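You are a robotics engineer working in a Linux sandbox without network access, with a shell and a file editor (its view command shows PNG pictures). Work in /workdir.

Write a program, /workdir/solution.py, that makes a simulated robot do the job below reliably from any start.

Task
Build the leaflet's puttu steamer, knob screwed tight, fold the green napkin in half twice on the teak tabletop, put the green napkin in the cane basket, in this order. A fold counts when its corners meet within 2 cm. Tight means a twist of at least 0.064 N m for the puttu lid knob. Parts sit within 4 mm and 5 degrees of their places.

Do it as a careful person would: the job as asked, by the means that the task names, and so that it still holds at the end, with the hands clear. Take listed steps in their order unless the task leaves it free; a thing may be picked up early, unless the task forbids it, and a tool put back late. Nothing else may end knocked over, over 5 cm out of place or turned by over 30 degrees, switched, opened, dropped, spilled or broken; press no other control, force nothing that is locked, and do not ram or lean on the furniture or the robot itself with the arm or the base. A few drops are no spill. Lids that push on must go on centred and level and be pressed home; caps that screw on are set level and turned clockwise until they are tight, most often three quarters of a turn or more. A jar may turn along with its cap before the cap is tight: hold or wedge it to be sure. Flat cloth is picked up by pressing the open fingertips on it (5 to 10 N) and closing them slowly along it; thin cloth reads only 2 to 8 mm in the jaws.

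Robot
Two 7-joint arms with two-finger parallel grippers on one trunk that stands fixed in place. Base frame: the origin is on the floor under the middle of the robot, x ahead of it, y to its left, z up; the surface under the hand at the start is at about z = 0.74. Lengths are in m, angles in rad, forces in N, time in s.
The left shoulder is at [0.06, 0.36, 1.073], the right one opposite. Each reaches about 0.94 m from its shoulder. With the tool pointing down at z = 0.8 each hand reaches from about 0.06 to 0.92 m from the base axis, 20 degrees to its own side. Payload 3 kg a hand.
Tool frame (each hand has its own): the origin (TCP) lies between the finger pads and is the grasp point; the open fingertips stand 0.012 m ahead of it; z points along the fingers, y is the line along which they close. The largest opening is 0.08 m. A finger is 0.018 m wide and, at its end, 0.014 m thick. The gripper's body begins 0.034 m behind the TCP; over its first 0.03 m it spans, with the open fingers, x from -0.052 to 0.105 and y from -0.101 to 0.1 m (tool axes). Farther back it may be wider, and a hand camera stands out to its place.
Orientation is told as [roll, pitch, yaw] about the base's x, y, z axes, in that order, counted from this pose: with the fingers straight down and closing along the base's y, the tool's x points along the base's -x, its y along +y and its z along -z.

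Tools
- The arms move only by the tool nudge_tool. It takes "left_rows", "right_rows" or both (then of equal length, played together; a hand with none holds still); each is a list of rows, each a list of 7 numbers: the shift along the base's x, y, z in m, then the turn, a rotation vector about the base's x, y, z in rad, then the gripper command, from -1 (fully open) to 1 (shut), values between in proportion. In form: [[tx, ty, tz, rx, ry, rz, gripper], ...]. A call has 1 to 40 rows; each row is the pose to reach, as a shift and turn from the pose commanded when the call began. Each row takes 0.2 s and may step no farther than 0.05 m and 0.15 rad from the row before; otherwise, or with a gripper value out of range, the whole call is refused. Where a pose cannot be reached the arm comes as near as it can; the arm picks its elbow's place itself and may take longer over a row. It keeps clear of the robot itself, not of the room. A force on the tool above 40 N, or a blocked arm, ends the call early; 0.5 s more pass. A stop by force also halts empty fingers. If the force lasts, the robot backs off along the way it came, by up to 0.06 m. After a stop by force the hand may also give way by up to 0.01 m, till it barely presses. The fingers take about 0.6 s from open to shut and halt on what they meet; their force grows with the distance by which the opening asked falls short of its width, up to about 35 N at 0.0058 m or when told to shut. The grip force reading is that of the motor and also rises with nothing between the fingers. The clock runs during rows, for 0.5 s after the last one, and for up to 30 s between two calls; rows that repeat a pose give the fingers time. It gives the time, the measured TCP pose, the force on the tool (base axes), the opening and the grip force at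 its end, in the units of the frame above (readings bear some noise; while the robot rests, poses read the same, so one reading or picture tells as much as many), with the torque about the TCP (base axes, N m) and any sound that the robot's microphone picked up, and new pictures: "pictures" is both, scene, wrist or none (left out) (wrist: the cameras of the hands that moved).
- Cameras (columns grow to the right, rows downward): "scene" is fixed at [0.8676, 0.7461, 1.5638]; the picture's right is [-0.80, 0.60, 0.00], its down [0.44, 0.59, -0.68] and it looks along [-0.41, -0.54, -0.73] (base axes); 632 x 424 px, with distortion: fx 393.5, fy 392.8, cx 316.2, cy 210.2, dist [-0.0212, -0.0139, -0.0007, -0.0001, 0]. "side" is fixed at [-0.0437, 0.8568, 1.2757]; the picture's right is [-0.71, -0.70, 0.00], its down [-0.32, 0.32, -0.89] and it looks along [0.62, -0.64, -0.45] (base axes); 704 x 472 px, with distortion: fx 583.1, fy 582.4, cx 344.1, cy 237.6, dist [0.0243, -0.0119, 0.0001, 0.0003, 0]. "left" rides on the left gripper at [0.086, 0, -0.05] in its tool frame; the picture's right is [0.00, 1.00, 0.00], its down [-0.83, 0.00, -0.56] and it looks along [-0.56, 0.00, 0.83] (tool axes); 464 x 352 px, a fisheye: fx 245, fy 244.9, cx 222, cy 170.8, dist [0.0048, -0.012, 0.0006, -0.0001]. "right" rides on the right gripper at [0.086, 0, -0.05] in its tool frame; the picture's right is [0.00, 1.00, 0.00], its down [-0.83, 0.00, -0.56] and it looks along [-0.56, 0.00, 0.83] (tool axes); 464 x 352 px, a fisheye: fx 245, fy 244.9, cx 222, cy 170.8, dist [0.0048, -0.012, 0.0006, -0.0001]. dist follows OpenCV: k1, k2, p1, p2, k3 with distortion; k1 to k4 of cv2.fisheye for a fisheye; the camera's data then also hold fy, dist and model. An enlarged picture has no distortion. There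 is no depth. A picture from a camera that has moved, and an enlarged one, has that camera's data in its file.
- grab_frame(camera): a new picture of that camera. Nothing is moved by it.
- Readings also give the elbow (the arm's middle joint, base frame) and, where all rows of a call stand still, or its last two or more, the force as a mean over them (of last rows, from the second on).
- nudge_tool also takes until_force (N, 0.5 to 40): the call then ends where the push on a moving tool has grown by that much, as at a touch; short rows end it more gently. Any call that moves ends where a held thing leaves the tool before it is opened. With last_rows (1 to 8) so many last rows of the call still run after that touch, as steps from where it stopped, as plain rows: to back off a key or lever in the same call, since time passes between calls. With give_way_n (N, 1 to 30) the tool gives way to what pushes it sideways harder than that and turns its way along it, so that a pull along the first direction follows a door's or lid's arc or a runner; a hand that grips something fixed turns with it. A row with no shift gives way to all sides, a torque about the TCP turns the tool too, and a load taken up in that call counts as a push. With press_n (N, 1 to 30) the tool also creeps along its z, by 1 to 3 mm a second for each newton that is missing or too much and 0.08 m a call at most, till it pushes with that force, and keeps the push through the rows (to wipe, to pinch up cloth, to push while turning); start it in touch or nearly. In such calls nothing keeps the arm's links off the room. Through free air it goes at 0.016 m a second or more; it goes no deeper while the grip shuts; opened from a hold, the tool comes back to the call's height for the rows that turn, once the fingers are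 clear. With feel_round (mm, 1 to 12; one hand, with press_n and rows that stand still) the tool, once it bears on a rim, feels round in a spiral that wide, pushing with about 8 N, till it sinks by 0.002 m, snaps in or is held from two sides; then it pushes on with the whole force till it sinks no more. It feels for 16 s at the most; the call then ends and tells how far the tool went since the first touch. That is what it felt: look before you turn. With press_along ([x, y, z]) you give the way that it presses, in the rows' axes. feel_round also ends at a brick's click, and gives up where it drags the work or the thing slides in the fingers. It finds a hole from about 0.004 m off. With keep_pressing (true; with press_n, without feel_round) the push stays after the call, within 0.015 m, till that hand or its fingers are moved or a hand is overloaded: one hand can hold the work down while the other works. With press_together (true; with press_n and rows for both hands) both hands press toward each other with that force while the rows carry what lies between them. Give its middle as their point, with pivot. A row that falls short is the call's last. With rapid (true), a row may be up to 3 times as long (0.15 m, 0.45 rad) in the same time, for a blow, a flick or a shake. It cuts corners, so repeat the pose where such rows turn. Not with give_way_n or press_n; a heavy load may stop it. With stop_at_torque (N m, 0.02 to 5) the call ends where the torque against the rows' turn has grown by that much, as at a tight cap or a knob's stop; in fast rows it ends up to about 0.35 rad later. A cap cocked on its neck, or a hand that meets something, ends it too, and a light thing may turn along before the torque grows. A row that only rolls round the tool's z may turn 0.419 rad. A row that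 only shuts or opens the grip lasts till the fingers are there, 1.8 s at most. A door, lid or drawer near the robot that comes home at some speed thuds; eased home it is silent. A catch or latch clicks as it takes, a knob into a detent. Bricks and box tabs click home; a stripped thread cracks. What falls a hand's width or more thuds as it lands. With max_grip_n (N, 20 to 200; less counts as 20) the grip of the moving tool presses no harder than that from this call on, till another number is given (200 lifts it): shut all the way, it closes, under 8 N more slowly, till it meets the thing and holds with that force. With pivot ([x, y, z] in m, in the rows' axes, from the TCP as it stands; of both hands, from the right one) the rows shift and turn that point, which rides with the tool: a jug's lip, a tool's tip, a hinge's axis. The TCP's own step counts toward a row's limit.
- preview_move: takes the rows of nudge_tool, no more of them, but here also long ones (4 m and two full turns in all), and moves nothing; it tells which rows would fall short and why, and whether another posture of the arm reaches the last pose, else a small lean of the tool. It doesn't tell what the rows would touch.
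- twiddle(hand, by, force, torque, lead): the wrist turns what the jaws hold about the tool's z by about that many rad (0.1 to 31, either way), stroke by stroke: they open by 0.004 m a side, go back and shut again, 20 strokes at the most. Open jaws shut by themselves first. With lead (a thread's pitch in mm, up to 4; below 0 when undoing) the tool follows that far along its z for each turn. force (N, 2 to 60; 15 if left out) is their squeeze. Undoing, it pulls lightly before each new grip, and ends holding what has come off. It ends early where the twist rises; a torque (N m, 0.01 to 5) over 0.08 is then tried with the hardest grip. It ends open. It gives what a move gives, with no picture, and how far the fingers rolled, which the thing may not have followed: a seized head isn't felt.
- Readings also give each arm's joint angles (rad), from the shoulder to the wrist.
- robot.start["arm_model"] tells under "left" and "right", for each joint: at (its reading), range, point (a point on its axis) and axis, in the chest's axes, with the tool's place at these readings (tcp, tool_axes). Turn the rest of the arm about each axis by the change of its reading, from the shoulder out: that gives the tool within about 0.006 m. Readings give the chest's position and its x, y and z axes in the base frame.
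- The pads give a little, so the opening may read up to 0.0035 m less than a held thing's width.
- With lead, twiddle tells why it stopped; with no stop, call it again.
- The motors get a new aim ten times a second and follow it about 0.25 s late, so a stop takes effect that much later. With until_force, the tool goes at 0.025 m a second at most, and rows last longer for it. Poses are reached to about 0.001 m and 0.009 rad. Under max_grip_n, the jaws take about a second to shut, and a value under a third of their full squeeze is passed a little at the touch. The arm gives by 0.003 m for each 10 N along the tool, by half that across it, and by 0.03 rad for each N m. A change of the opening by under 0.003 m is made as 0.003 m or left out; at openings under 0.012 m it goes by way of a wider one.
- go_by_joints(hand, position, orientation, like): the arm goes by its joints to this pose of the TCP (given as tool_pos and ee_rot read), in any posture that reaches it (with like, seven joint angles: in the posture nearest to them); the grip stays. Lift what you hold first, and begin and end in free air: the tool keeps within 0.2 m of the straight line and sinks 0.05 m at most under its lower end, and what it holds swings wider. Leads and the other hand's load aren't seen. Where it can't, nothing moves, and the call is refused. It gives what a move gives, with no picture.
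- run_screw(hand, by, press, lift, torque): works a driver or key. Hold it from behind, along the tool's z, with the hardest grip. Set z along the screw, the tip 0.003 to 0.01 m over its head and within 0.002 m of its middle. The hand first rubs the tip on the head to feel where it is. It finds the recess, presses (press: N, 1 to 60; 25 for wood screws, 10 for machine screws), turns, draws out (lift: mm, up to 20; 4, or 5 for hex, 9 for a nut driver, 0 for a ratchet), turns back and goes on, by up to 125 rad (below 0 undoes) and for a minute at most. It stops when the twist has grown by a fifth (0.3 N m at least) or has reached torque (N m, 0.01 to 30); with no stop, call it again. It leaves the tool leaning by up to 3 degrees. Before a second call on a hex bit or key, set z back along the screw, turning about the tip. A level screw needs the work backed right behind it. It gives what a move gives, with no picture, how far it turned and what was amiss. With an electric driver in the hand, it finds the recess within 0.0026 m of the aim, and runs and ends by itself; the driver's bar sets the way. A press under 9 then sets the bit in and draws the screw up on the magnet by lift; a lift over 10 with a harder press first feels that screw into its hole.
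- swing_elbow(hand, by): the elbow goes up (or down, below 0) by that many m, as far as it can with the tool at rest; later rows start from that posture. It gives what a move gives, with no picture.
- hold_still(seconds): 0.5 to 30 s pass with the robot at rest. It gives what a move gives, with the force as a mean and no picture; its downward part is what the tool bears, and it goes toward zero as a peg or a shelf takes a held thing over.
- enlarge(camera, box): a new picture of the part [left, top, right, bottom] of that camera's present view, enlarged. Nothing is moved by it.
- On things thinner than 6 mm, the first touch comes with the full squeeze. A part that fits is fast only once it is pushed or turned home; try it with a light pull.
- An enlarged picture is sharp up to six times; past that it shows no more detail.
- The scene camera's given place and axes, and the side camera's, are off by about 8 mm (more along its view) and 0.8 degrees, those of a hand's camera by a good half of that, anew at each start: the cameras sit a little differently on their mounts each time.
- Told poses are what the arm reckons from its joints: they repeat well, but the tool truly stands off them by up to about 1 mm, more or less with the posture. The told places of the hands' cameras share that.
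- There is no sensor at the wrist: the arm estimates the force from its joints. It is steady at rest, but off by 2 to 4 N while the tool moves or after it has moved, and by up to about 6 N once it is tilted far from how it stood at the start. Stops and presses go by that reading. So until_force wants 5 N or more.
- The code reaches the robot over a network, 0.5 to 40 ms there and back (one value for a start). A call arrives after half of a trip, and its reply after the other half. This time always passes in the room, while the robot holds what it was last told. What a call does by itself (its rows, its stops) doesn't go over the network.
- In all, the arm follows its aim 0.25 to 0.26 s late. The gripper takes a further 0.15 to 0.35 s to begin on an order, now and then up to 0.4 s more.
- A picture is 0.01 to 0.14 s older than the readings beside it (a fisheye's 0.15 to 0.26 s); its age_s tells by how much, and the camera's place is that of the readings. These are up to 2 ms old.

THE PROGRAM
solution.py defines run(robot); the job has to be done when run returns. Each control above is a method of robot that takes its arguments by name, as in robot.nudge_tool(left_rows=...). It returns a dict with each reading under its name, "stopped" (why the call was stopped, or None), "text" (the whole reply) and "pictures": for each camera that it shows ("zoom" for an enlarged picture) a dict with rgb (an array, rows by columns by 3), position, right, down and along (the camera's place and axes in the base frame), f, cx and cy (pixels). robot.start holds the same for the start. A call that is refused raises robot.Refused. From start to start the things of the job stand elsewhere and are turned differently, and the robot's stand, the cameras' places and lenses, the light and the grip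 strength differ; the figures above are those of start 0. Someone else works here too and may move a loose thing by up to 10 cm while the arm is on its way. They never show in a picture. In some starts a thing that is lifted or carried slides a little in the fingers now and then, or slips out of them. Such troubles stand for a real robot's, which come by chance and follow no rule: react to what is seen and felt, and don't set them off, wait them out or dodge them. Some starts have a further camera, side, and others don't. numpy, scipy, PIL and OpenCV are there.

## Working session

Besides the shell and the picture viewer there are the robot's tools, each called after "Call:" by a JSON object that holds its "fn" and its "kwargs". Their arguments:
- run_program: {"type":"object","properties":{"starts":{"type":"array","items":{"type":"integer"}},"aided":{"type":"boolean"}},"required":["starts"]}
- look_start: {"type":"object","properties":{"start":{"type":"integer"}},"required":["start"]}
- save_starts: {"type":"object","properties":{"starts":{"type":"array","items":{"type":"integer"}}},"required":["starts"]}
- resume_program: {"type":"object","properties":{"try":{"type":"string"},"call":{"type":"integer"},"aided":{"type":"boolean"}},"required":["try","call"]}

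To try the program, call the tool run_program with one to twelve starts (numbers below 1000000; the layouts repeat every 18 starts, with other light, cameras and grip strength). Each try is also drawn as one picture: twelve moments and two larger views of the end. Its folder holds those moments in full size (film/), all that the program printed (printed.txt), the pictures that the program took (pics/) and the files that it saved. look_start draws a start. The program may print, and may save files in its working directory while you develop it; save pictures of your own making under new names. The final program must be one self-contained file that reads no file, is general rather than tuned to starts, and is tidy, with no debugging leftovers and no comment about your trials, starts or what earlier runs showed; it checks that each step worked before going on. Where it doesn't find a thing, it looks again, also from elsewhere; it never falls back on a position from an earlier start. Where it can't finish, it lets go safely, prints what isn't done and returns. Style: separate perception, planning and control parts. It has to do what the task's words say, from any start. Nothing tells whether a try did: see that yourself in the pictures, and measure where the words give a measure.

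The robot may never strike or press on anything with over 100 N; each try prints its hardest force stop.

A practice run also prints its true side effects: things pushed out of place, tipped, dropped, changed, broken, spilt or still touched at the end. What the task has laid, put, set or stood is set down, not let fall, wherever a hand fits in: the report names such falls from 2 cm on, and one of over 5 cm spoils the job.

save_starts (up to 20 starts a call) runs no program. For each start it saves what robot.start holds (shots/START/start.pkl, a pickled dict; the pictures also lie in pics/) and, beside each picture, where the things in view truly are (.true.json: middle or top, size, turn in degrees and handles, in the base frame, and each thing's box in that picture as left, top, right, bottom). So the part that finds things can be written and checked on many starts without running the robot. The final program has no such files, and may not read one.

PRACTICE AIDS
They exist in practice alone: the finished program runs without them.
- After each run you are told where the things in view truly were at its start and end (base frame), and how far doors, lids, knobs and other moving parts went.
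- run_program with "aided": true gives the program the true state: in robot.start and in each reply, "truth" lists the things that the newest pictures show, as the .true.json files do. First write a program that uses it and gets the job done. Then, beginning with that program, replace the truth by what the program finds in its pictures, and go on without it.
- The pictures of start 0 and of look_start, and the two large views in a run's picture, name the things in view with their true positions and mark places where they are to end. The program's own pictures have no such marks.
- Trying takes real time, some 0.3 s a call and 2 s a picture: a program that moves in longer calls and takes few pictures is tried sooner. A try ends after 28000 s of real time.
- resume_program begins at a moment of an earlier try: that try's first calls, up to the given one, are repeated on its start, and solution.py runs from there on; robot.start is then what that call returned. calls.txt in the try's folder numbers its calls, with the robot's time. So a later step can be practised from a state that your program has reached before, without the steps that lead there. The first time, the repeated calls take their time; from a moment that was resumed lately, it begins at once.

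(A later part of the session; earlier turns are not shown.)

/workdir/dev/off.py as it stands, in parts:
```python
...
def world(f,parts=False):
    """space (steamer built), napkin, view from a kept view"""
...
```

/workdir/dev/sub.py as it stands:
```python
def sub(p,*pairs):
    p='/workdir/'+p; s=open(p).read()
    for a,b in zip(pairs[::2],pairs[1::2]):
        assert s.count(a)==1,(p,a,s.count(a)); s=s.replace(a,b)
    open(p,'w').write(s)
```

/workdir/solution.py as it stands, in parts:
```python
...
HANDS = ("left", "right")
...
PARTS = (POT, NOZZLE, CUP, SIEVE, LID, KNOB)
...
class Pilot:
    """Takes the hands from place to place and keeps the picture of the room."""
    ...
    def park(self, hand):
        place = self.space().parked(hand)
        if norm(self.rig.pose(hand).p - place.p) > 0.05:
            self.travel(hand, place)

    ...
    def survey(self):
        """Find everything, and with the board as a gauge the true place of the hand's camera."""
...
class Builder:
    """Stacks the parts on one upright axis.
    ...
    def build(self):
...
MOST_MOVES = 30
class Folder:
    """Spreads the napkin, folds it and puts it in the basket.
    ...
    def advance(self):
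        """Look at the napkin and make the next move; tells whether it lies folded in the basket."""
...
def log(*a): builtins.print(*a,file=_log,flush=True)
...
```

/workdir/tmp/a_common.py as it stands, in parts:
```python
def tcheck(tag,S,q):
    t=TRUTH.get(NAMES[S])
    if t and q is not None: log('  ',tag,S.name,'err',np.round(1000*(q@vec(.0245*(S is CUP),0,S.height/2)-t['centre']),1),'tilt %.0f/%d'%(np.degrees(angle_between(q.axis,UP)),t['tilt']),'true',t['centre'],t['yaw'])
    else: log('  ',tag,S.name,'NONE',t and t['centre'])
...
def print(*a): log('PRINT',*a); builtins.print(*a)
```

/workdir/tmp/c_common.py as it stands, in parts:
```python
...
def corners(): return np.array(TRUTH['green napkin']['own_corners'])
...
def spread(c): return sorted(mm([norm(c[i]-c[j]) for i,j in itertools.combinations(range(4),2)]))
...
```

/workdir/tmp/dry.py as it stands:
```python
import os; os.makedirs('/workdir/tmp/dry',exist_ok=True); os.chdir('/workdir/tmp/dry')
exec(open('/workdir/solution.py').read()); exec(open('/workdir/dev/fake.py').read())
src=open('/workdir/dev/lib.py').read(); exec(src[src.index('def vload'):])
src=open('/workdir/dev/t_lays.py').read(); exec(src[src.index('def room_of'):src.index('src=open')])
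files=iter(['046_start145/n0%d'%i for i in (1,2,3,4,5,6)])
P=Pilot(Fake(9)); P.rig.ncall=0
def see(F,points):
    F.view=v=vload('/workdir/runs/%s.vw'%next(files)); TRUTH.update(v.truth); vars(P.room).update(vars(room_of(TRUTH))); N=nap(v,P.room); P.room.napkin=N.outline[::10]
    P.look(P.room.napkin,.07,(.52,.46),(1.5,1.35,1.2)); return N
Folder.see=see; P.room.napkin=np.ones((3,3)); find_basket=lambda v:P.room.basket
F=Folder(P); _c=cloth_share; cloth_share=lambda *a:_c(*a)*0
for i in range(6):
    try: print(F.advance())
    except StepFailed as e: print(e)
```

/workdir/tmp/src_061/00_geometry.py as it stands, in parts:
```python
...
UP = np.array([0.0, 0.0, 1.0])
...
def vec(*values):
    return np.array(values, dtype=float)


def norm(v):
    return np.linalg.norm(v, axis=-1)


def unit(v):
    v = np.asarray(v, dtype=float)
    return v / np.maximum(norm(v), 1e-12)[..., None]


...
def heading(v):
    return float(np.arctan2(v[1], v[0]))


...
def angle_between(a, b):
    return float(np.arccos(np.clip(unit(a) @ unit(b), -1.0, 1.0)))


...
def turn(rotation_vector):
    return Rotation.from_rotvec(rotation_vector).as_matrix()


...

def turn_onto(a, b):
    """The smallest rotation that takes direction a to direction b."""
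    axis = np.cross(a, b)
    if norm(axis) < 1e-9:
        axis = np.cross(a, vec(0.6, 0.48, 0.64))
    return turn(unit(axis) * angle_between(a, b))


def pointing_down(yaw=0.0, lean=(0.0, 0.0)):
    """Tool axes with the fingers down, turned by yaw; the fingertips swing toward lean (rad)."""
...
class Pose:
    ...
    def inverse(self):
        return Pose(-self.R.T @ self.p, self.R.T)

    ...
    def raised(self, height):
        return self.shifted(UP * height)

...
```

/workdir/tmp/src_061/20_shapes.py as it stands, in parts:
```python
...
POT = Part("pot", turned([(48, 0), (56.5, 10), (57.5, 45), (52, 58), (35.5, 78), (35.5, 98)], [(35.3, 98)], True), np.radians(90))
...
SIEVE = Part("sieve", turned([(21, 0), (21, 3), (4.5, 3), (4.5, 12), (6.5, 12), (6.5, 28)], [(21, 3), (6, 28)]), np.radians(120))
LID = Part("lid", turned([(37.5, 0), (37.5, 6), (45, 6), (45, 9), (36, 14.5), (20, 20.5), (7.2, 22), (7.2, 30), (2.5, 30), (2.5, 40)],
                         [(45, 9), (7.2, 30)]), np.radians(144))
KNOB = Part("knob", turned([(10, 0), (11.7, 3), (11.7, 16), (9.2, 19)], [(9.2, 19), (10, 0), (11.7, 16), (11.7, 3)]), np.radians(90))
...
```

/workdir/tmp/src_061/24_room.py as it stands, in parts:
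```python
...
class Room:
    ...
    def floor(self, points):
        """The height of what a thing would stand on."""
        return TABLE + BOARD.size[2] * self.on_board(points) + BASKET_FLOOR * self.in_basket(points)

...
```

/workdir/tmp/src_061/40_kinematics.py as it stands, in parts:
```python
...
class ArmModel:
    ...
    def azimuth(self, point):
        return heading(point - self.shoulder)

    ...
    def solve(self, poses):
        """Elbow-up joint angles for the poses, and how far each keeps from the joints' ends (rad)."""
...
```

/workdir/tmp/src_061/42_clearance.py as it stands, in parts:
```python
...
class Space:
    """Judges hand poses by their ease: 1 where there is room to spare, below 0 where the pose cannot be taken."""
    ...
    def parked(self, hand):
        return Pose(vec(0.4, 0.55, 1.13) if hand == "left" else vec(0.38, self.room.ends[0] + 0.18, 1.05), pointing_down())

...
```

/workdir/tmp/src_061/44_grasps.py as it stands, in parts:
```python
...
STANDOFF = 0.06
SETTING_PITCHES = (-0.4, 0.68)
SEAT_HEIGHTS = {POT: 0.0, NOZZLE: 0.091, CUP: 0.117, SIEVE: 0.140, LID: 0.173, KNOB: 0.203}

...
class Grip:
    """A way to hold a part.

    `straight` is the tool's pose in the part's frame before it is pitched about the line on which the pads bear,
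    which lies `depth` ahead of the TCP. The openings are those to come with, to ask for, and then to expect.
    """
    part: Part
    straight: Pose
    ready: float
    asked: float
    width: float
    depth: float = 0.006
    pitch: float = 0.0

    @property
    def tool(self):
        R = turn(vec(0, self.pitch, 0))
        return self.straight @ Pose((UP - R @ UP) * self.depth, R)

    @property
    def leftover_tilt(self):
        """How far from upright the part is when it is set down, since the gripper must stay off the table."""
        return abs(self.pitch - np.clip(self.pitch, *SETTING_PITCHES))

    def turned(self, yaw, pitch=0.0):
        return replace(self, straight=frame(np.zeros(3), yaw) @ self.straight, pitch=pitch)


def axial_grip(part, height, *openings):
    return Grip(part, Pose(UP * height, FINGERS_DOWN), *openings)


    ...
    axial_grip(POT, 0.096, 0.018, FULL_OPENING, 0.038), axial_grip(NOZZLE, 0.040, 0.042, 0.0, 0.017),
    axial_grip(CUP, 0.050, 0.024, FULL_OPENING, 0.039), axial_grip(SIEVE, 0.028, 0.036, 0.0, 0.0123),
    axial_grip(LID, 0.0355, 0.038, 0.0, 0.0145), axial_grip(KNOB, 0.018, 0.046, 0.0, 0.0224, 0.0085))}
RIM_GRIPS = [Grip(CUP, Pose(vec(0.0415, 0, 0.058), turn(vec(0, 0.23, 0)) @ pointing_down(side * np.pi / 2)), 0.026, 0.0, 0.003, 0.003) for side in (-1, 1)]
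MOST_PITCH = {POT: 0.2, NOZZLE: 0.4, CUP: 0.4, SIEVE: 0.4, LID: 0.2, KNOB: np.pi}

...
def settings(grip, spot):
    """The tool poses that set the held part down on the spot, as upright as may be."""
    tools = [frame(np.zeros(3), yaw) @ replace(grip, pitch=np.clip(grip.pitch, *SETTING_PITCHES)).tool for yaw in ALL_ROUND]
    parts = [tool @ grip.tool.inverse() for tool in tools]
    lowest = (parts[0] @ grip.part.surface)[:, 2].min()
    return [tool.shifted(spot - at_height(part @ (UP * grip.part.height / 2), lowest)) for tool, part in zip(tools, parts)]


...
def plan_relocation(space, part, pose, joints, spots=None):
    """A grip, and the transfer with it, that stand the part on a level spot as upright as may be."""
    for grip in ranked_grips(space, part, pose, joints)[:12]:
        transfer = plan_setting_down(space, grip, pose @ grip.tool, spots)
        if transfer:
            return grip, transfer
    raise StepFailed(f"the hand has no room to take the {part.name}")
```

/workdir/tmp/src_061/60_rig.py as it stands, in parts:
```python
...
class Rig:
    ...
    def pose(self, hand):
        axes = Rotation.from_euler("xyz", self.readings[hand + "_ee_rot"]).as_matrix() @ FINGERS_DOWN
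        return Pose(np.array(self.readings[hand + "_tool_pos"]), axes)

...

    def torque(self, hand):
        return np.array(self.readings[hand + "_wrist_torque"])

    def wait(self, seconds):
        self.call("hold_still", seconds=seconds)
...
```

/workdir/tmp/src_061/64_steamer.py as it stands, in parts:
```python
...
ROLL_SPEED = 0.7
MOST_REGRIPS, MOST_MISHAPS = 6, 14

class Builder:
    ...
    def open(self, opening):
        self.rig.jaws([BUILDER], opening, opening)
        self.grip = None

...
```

```bash
cd /workdir && python - <<'E'
exec(open('dev/sub.py').read())
sub('src/44_grasps.py','axial_grip(SIEVE, 0.028, 0.036, 0.0, 0.0123)','axial_grip(SIEVE, 0.028, 0.036, 0.0, 0.0123, 0.0085)',
 'SIEVE: 0.4, LID','SIEVE: 2.4, LID')
sub('src/64_steamer.py','MOST_REGRIPS, MOST_MISHAPS = 6, 14','MOST_REGRIPS, MOST_MISHAPS = 6, 10')
sub('src/00_geometry.py','''def turn_onto(a, b):
    """The smallest rotation that takes direction a to direction b."""
    axis = np.cross(a, b)
    if norm(axis) < 1e-9:
        axis = np.cross(a, vec(0.6, 0.48, 0.64))
    return turn(unit(axis) * angle_between(a, b))


''','')
sub('src/60_rig.py','''    def torque(self, hand):
        return np.array(self.readings[hand + "_wrist_torque"])

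''','')
E
cat src/40_kinematics.py; grep -n "turn_onto\|azimuth\|\.torque" src/*.py dev/*.py tmp/*common.py | head; ls runs/045_start138/*.vw | head -3; cat dev/lib.py | head -40
```

```text
# ---------------------------------------------------------------------------
# Planning: reach
# ---------------------------------------------------------------------------

class ArmModel:
    """Forward and inverse kinematics of one arm, for many poses at once."""

    def __init__(self, model, chest):
        self.reference = np.array(model["at"])
        self.low, self.high = np.array(model["range"]).T
        self.points = chest @ np.array(model["point"])
        self.axes = unit(np.array(model["axis"]) @ chest.R.T)
        self.tool = chest @ Pose(np.array(model["tcp"]), Rotation.from_matrix(np.array(model["tool_axes"]).T).as_matrix())
        self.shoulder = self.points[0]
        self.handed = np.sign(self.axes[0, 2])

    def azimuth(self, point):
        return heading(point - self.shoulder)

    def forward(self, joints):
        """Tool places, tool axes, and the joints' points and axes for rows of joint angles."""
        count = len(joints)
        R, p = np.tile(np.eye(3), (count, 1, 1)), np.zeros((count, 3))
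        points, axes = np.empty((count, 7, 3)), np.empty((count, 7, 3))
        for j in range(7):
            points[:, j], axes[:, j] = R @ self.points[j] + p, R @ self.axes[j]
            R = R @ turn(np.outer(joints[:, j] - self.reference[j], self.axes[j]))
            p = points[:, j] - R @ self.points[j]
        return R @ self.tool.p + p, R @ self.tool.R, points, axes

    def solve(self, poses):
        """Elbow-up joint angles for the poses, and how far each keeps from the joints' ends (rad)."""
        goal_p, goal_R = np.array([q.p for q in poses]), np.array([q.R for q in poses])
        wrist = goal_p - 0.2 * goal_R[:, :, 2] - self.shoulder
        azimuth = np.arctan2(wrist[:, 1], wrist[:, 0])
        yaw = np.arctan2(-goal_R[:, 1, 0] - goal_R[:, 0, 1], goal_R[:, 1, 1] - goal_R[:, 0, 0])
        middle = (self.low + self.high) / 2
        joints = np.tile(vec(0, 0.4, 0, 2.0, 0, 0.75, 0), (len(poses), 1))
        joints[:, 0] = self.handed * azimuth
        joints[:, 6] = middle[6] + wrap(self.handed * (azimuth - yaw) - middle[6])
        for step in range(30):
            p, R, points, axes = self.forward(joints)
            error = np.c_[goal_p - p, 0.3 * turn_vector(goal_R @ R.transpose(0, 2, 1))]
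            J = np.concatenate([np.cross(axes, p[:, None] - points), 0.3 * axes], axis=2)
            J[:, 2] *= 0.0 if step < 22 else 0.5
            change = (J @ np.linalg.solve(J.transpose(0, 2, 1) @ J + 3e-4 * np.eye(6), error[..., None]))[..., 0]
            change *= np.minimum(1.0, 0.4 / np.maximum(np.abs(change).max(axis=1), 1e-9))[:, None]
            joints = np.clip(joints + change, self.low, self.high)
        room = np.minimum(joints - self.low, self.high - joints)
        room[:, 3] = np.minimum(self.high[3] - joints[:, 3], (joints[:, 3] - 0.55) / 2)
        return joints, np.where(norm(error) < 0.002, room.min(axis=1), -norm(error))

    def yaw(self, joints):
        """About how far the tool is turned round the vertical, counting whole turns."""
        return self.handed * (joints[..., 0] - joints[..., 6])


src/40_kinematics.py:17:    def azimuth(self, point):
src/40_kinematics.py:35:        azimuth = np.arctan2(wrist[:, 1], wrist[:, 0])
src/40_kinematics.py:39:        joints[:, 0] = self.handed * azimuth
src/40_kinematics.py:40:        joints[:, 6] = middle[6] + wrap(self.handed * (azimuth - yaw) - middle[6])
dev/t_dry.py:11:        c=q@(UP*P.height/2); R=np.eye(3) if t<.7 else turn_onto(q.axis,level(q.axis))@q.R; q=Pose(at_height(c,s.room.floor(c)+.0095+.002*(t>.7))-R@(UP*P.height/2),R)
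runs/045_start138/n01.vw
runs/045_start138/n02.vw
runs/045_start138/n03.vw
import glob,os,pickle,json,time,sys
exec(''.join(open(f).read() for f in sorted(glob.glob('/workdir/src/*.py'))))
np.set_printoptions(precision=4,suppress=True,linewidth=170)
def start(s): return pickle.load(open(f'/workdir/shots/{s}/start.pkl','rb'))
class FakeRobot:
    Refused=Exception
    def __init__(s,n): s.start=start(n)
def load(f,mount=None):
    p=pickle.load(open(f,'rb')); v=View(p,Pose(*p['tool']),p.get('opening',.08),mount or Mount()); v.truth={t['name']+('T' if 'top' in t else ''):t for t in p.get('truth') or []}; return v
NAMES={POT:'puttu pot',NOZZLE:'steam nozzle',CUP:'puttu cup',SIEVE:'sieve disc',LID:'puttu cup lid',KNOB:'puttu lid knob'}
def middle(part,pose): return pose@vec(.0245*(part is CUP),0,part.height/2)
def draw(v,poses,k=2):
    im=cv2.resize(v.rgb[:,:,::-1],None,fx=k,fy=k,interpolation=cv2.INTER_CUBIC)
    for m,q in poses.items():
        e=Edges(m,q,v,.001)
        for u,a in zip(v.project(q@e.points),e.agreement): cv2.circle(im,tuple(np.round((u+.5)*k-.5).astype(int)),1,(0,int(255*a),int(255*(1-a))),-1)
    return im
def vload(f):
    d=pickle.load(open(f,'rb')); v=View.__new__(View); v.mount=Mount(d.pop('error'),d.pop('cast'))
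    for k,x in d.items(): setattr(v,k,Pose(*x) if k in('told','tool') else x)
    v.told=Pose(v.tool@CAMERA_MOUNT,v.told.R)
    return v
```

```bash
cd /workdir && python - <<'E'
exec(open('dev/sub.py').read())
sub('src/40_kinematics.py','''    def azimuth(self, point):
        return heading(point - self.shoulder)

''','')
E
cat > tmp/t9.py <<'E'
exec(open('/workdir/dev/off.py').read())
S,N,v=world('/workdir/runs/045_start138/n01.vw')
rng=np.random.default_rng(0)
room=S.room; del room.parts[LID],room.parts[KNOB]; S=Space(S.arms,room)
print(room.board.p,room.parts[POT].p,room.front)
import sys
for part in (SIEVE,):
  for k in range(8):
    p=vec(.529,.212,0) if k<2 else room.board.p+vec(*rng.uniform(-.13,.13,2),0)
    R=turn(UP*rng.uniform(0,7))@turn(vec(0,part.side_tilt,0)); pose=Pose(p*(1,1,0),R)
    pts=pose@part.surface; pose=pose.raised(room.floor(p)-pts[:,2].min())
    t=time.time()
    try:
        g,(goal,path)=plan_relocation(S,part,pose,S.arms['left'].solve([S.parked('left')])[0][0])
        q=goal@g.tool.inverse()
        print(part.name,p,'pitch %.1f'%g.pitch,'pick lean %.0f'%np.degrees(angle_between((pose@g.tool).axis,-UP)),'set tilt %.0f'%np.degrees(angle_between(q.axis,UP)),'tcp z',(pose@g.tool).p[2]-room.floor(p),goal.p[2]-room.floor(goal.p),'%.1fs'%(time.time()-t))
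    except StepFailed as e: print(part.name,p,e)
E
python tmp/t9.py
```

```text
[0.445 0.402 0.74 ] [0.512 0.732 0.74 ] 0.245
sieve [0.529 0.212 0.   ] pitch -1.4 pick lean 40 set tilt 57 tcp z 0.01646828137488865 0.03603580409441909 0.3s
sieve [0.529 0.212 0.   ] pitch 1.8 pick lean 17 set tilt 64 tcp z 0.01807084507784329 0.03400728509748541 0.3s
sieve [0.3257 0.2763 0.74  ] pitch -1.3 pick lean 46 set tilt 52 tcp z 0.015892623323882415 0.036400277932479685 0.3s
sieve [0.5523 0.4297 0.74  ] pitch -1.4 pick lean 40 set tilt 57 tcp z 0.01646828137488865 0.03603580409441909 0.3s
sieve [0.4563 0.5151 0.74  ] pitch -1.4 pick lean 40 set tilt 57 tcp z 0.01646828137488865 0.03603580409441909 0.3s
sieve [0.3157 0.4949 0.74  ] pitch -1.4 pick lean 40 set tilt 57 tcp z 0.01646828137488865 0.03603580409441909 0.3s
sieve [0.5047 0.3177 0.74  ] pitch 1.7 pick lean 23 set tilt 58 tcp z 0.017783981382302083 0.03470927261972667 0.3s
sieve [0.4558 0.3499 0.74  ] pitch 1.8 pick lean 17 set tilt 64 tcp z 0.01807084507784329 0.03400728509748541 0.3s
```

```bash
cd /workdir && python - <<'E'
exec(open('dev/sub.py').read())
sub('src/44_grasps.py','''SETTING_PITCHES = (-0.4, 0.68)
''','',
'''    @property
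    def leftover_tilt(self):
        """How far from upright the part is when it is set down, since the gripper must stay off the table."""
        return abs(self.pitch - np.clip(self.pitch, *SETTING_PITCHES))
''','''    @property
    def setting_pitch(self):
        """How far the tool is pitched when it sets the part down, since the gripper must stay off the table."""
        return np.clip(self.pitch, *((-0.5, 0.9) if self.part is SIEVE else (-0.4, 0.68)))

    @property
    def leftover_tilt(self):
        return abs(self.pitch - self.setting_pitch)
''','replace(grip, pitch=np.clip(grip.pitch, *SETTING_PITCHES))','replace(grip, pitch=grip.setting_pitch)')
E
cat > src/90_main.py <<'E'
# ---------------------------------------------------------------------------
# The job
# ---------------------------------------------------------------------------

def run(robot):
    pilot = Pilot(robot)
    steps = {"find the things on the table": pilot.survey, "build the steamer": Builder(pilot).build,
             "fold the napkin and put it in the basket": Folder(pilot).fold_and_stow}
    try:
        for name, step in list(steps.items()):
            step()
            del steps[name]
        print("The steamer is built and the napkin lies folded in the basket.")
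    except StepFailed as trouble:
        print(f"Giving up: {trouble}. Not done: {'; '.join(steps)}.")
    finally:
        for hand in HANDS:
            with contextlib.suppress(StepFailed):
                pilot.park(hand)
E
python tmp/t9.py
cat > tmp/e_f1.py <<'E'
@guarded
def run(P):
    import traceback
    KEEP[0]=False
    P.survey(); log('mount',P.mount.error*1000,'front',P.room.front)
    for S in PARTS: tcheck('survey',S,P.room.parts.get(S))
    B=Builder(P)
    try: B.build(); log('BUILT t',P.rig.readings['time'],'#%d'%P.rig.ncall)
    except Exception: log(traceback.format_exc())
    F=Folder(P)
    for i in range(MOST_MOVES):
        if time.time()-T0>CAP: log('CAPPED'); break
        try:
            if F.advance(): log('STOWED',spread(corners())); break
        except StepFailed as e: print('Handling the napkin: %s.'%e)
        except Exception: log(traceback.format_exc())
    for h in HANDS: P.park(h)
CAP=4300
E
cat tmp/a_common.py tmp/c_common.py tmp/e_f1.py | dev/exp.sh; python dev/lint.py solution.py | grep UNDEF; cat dev/t_dry.py | head -30; cat dev/fake.py | head -50
```

```text
[0.445 0.402 0.74 ] [0.512 0.732 0.74 ] 0.245
sieve [0.529 0.212 0.   ] pitch -1.4 pick lean 40 set tilt 52 tcp z 0.01646828137488865 0.036030711259523285 0.2s
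sieve [0.529 0.212 0.   ] pitch 1.8 pick lean 17 set tilt 52 tcp z 0.01807084507784329 0.03385494421375579 0.3s
sieve [0.3257 0.2763 0.74  ] pitch 1.7 pick lean 23 set tilt 46 tcp z 0.017783981382302083 0.03393394347146039 0.4s
sieve [0.5523 0.4297 0.74  ] pitch -1.4 pick lean 40 set tilt 52 tcp z 0.01646828137488865 0.036030711259523285 0.3s
sieve [0.4563 0.5151 0.74  ] pitch 1.7 pick lean 23 set tilt 46 tcp z 0.017783981382302083 0.03393394347146039 0.3s
sieve [0.3157 0.4949 0.74  ] pitch 1.8 pick lean 17 set tilt 52 tcp z 0.01807084507784329 0.03385494421375579 0.4s
sieve [0.5047 0.3177 0.74  ] pitch 1.7 pick lean 23 set tilt 46 tcp z 0.017783981382302083 0.03393394347146039 0.3s
sieve [0.4558 0.3499 0.74  ] pitch 1.8 pick lean 17 set tilt 52 tcp z 0.01807084507784329 0.03385494421375579 0.3s
UNDEFINED SAVED in restore 2872
exec(open('/workdir/dev/lib.py').read()); exec(open('/workdir/dev/fake.py').read())
import traceback
_nudge=Fake.nudge_tool
def nudge(s,**k):
    r=_nudge(s,**k); r['stopped']=None; r['text']='snap'; return r
Fake.nudge_tool=nudge
Builder.is_holding=lambda s:s.grip is not None
def lower(s,goal):
    s.rig.move(BUILDER,goal); q=s.tool@s.grip.tool.inverse(); P=s.grip.part; t=angle_between(q.axis,UP)
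    if t>.05:
        c=q@(UP*P.height/2); R=np.eye(3) if t<.7 else turn_onto(q.axis,level(q.axis))@q.R; q=Pose(at_height(c,s.room.floor(c)+.0095+.002*(t>.7))-R@(UP*P.height/2),R)
    s.room.parts[P]=q; return 0.0
Builder.lower=lower
def inspect(s,part,pose):
    middle = np.array([pose @ (UP * part.height / 2)]); distances = 0.16 + part.height / 2 + vec(0, 0.03, 0.07, 0.12)
    v=s.look_round(middle, .05, distances, (1.15, 1.0, 1.3), 2)
    out.append('%d'%np.degrees(abs(wrap(heading(middle[0]-v[0].told.p)-heading(middle[0]-v[-1].told.p)))))
    if part is KNOB and abs(pose.axis[2])<.3: s.look(middle,.05,distances,(.65,.8),heading(pose.axis) + np.add.outer((0, np.pi), (0, -0.25, 0.25, -0.45, 0.45)).ravel())
    return pose
Pilot.inspect=inspect
Pilot.picture=lambda s,*a:type('V',(),{'told':Pose(s.rig.pose('left')@CAMERA_MOUNT,np.eye(3))})
with_handle=lambda p,q,v:q@frame(np.zeros(3),-1)
_pp=plan_relocation
def plan_relocation(S,part,pose,j,spots=None):
    g,tr=_pp(S,part,pose,j,spots); out.append('[%s pitch %.1f left %.1f%s]'%(part.name,g.pitch,g.leftover_tilt,' rim' if g.width<.005 else '')); return g,tr
for n in map(int,sys.argv[1:]):
    out=[]; D=pickle.load(open('tmp/room%d.pkl'%n,'rb')); P=Pilot(Fake(n%18)); R=P.room; R.front,R.ends,R.napkin=D['front'],D['ends'],D['napkin']
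    for k in('board','basket','leaflet'): setattr(R,k,Pose(*D[k]))
    R.parts={S:Pose(*D['parts'][S.name]) for S in PARTS}; t=load('runs/027_start%d/s2.pkl'%n).truth['puttu lid knob']
    Rk=turn(toward(-np.pi/2 if n==30 else 1)*np.radians(t['tilt'])); R.parts[KNOB]=Pose(np.array(t['centre'])-Rk@(UP*.0095),Rk)
# kinematic stand-in for dry runs (needs the solution's names in scope)
import pickle
class Fake:
    class Refused(Exception): pass
    def __init__(s,n):
        s.start=pickle.load(open(f'/workdir/shots/{n}/start.pkl','rb')); s.g=Rig.__new__(Rig); s.r=dict(s.start); s.g.readings=s.r
        chest=Pose(np.array(s.r["chest position"]),np.array(s.r["chest axes"]).T); s.arms={h:ArmModel(s.start['arm_model'][h],chest) for h in HANDS}; s.held=lambda h,o:max(o,.002)
    def put(s,h,q):
        s.r[h+'_tool_pos']=q.p.tolist(); s.r[h+'_ee_rot']=Rotation.from_matrix(q.R@FINGERS_DOWN).as_euler('xyz').tolist(); s.r[h+'_joint angles']=s.arms[h].solve([q])[0][0].tolist()
    def reply(s,dt,stop=None):
        s.r['time']=round(s.r['time']+dt,1); return {k:v for k,v in s.r.items() if k not in('pictures','arm_model','truth')}|{'stopped':stop,'text':'','pictures':s.start['pictures']}
    def nudge_tool(s,**k):
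        for h in HANDS:
            if h+'_rows' not in k: continue
            a=np.array(k[h+'_rows']); p=np.r_[np.zeros((1,7)),a]; assert 1<=len(a)<=40 and np.abs(a[:,6]).max()<=1
            if norm(np.diff(p[:,:3],axis=0)).max()>.05: raise s.Refused('step too long')
            Rs=Rotation.from_rotvec(p[:,3:6])
            if (Rs[1:]*Rs[:-1].inv()).magnitude().max()>(.15 if norm(p[:,:5]).max()>.02 else .23): raise s.Refused('turn too long')
            s.put(h,s.g.pose(h).nudged(a[-1,:6])); s.r[h+'_grip_width']=s.held(h,(1-a[-1,6])*.04)
        return s.reply(.2*len(a)+.5,'stopped in row 1 (left hand): the force on the tool changed by as much as was asked' if 'until_force' in k else None)
    def go_by_joints(s,hand,position,orientation,like):
        s.put(hand,Pose(np.array(position),Rotation.from_euler('xyz',orientation).as_matrix()@FINGERS_DOWN)); return s.reply(2.5)
    def hold_still(s,seconds): return s.reply(seconds+.5)
    def grab_frame(s,camera): return s.reply(0)
    def enlarge(s,camera,box): r=s.reply(0); r['pictures']={'zoom':s.start['pictures'][camera]}; return r
```

```bash
cd /workdir && sed -i 's/cloth_share/green_share/g' tmp/dry.py && timeout 500 python tmp/dry.py 2>&1 | tail -12; cut -c1-170 tmp/dry/log.txt | tail -30
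```

```text
False
False
False
False
False
False
  #107 t=185.2 nudge_tool 
PRINT False
  #108 t=187.7 go_by_joints 
  #109 t=190.2 go_by_joints 
  #110 t=191.2 hold_still 
  #111 t=191.2 enlarge 
LOOK n06 0.24 f0 0 [187, 184]  #111 t191 real 16
 PLAN thruP span 0.145 15>0 [373, 196] run 0.40 rake 0.00  lr
  #112 t=193.7 go_by_joints 
  #113 t=196.2 go_by_joints 
  #114 t=197.5 nudge_tool 
  #115 t=198.6 nudge_tool 
  #116 t=199.3 nudge_tool 
  #117 t=200.0 nudge_tool 
  #118 t=200.7 nudge_tool 
  #119 t=201.4 nudge_tool 
  #120 t=203.1 nudge_tool 
  pinch [0.002, 0.002] z [-7.1, -7.1] #120
  #121 t=210.0 nudge_tool 
  #122 t=217.5 nudge_tool 
  taut 0.145 -> 0.405
  #123 t=223.6 nudge_tool 
  #124 t=224.3 nudge_tool 
  #125 t=225.0 nudge_tool 
  #126 t=225.7 nudge_tool 
  #127 t=226.4 nudge_tool 
  #128 t=228.1 nudge_tool 
  #129 t=229.2 nudge_tool 
  #130 t=230.3 nudge_tool 
PRINT False
```

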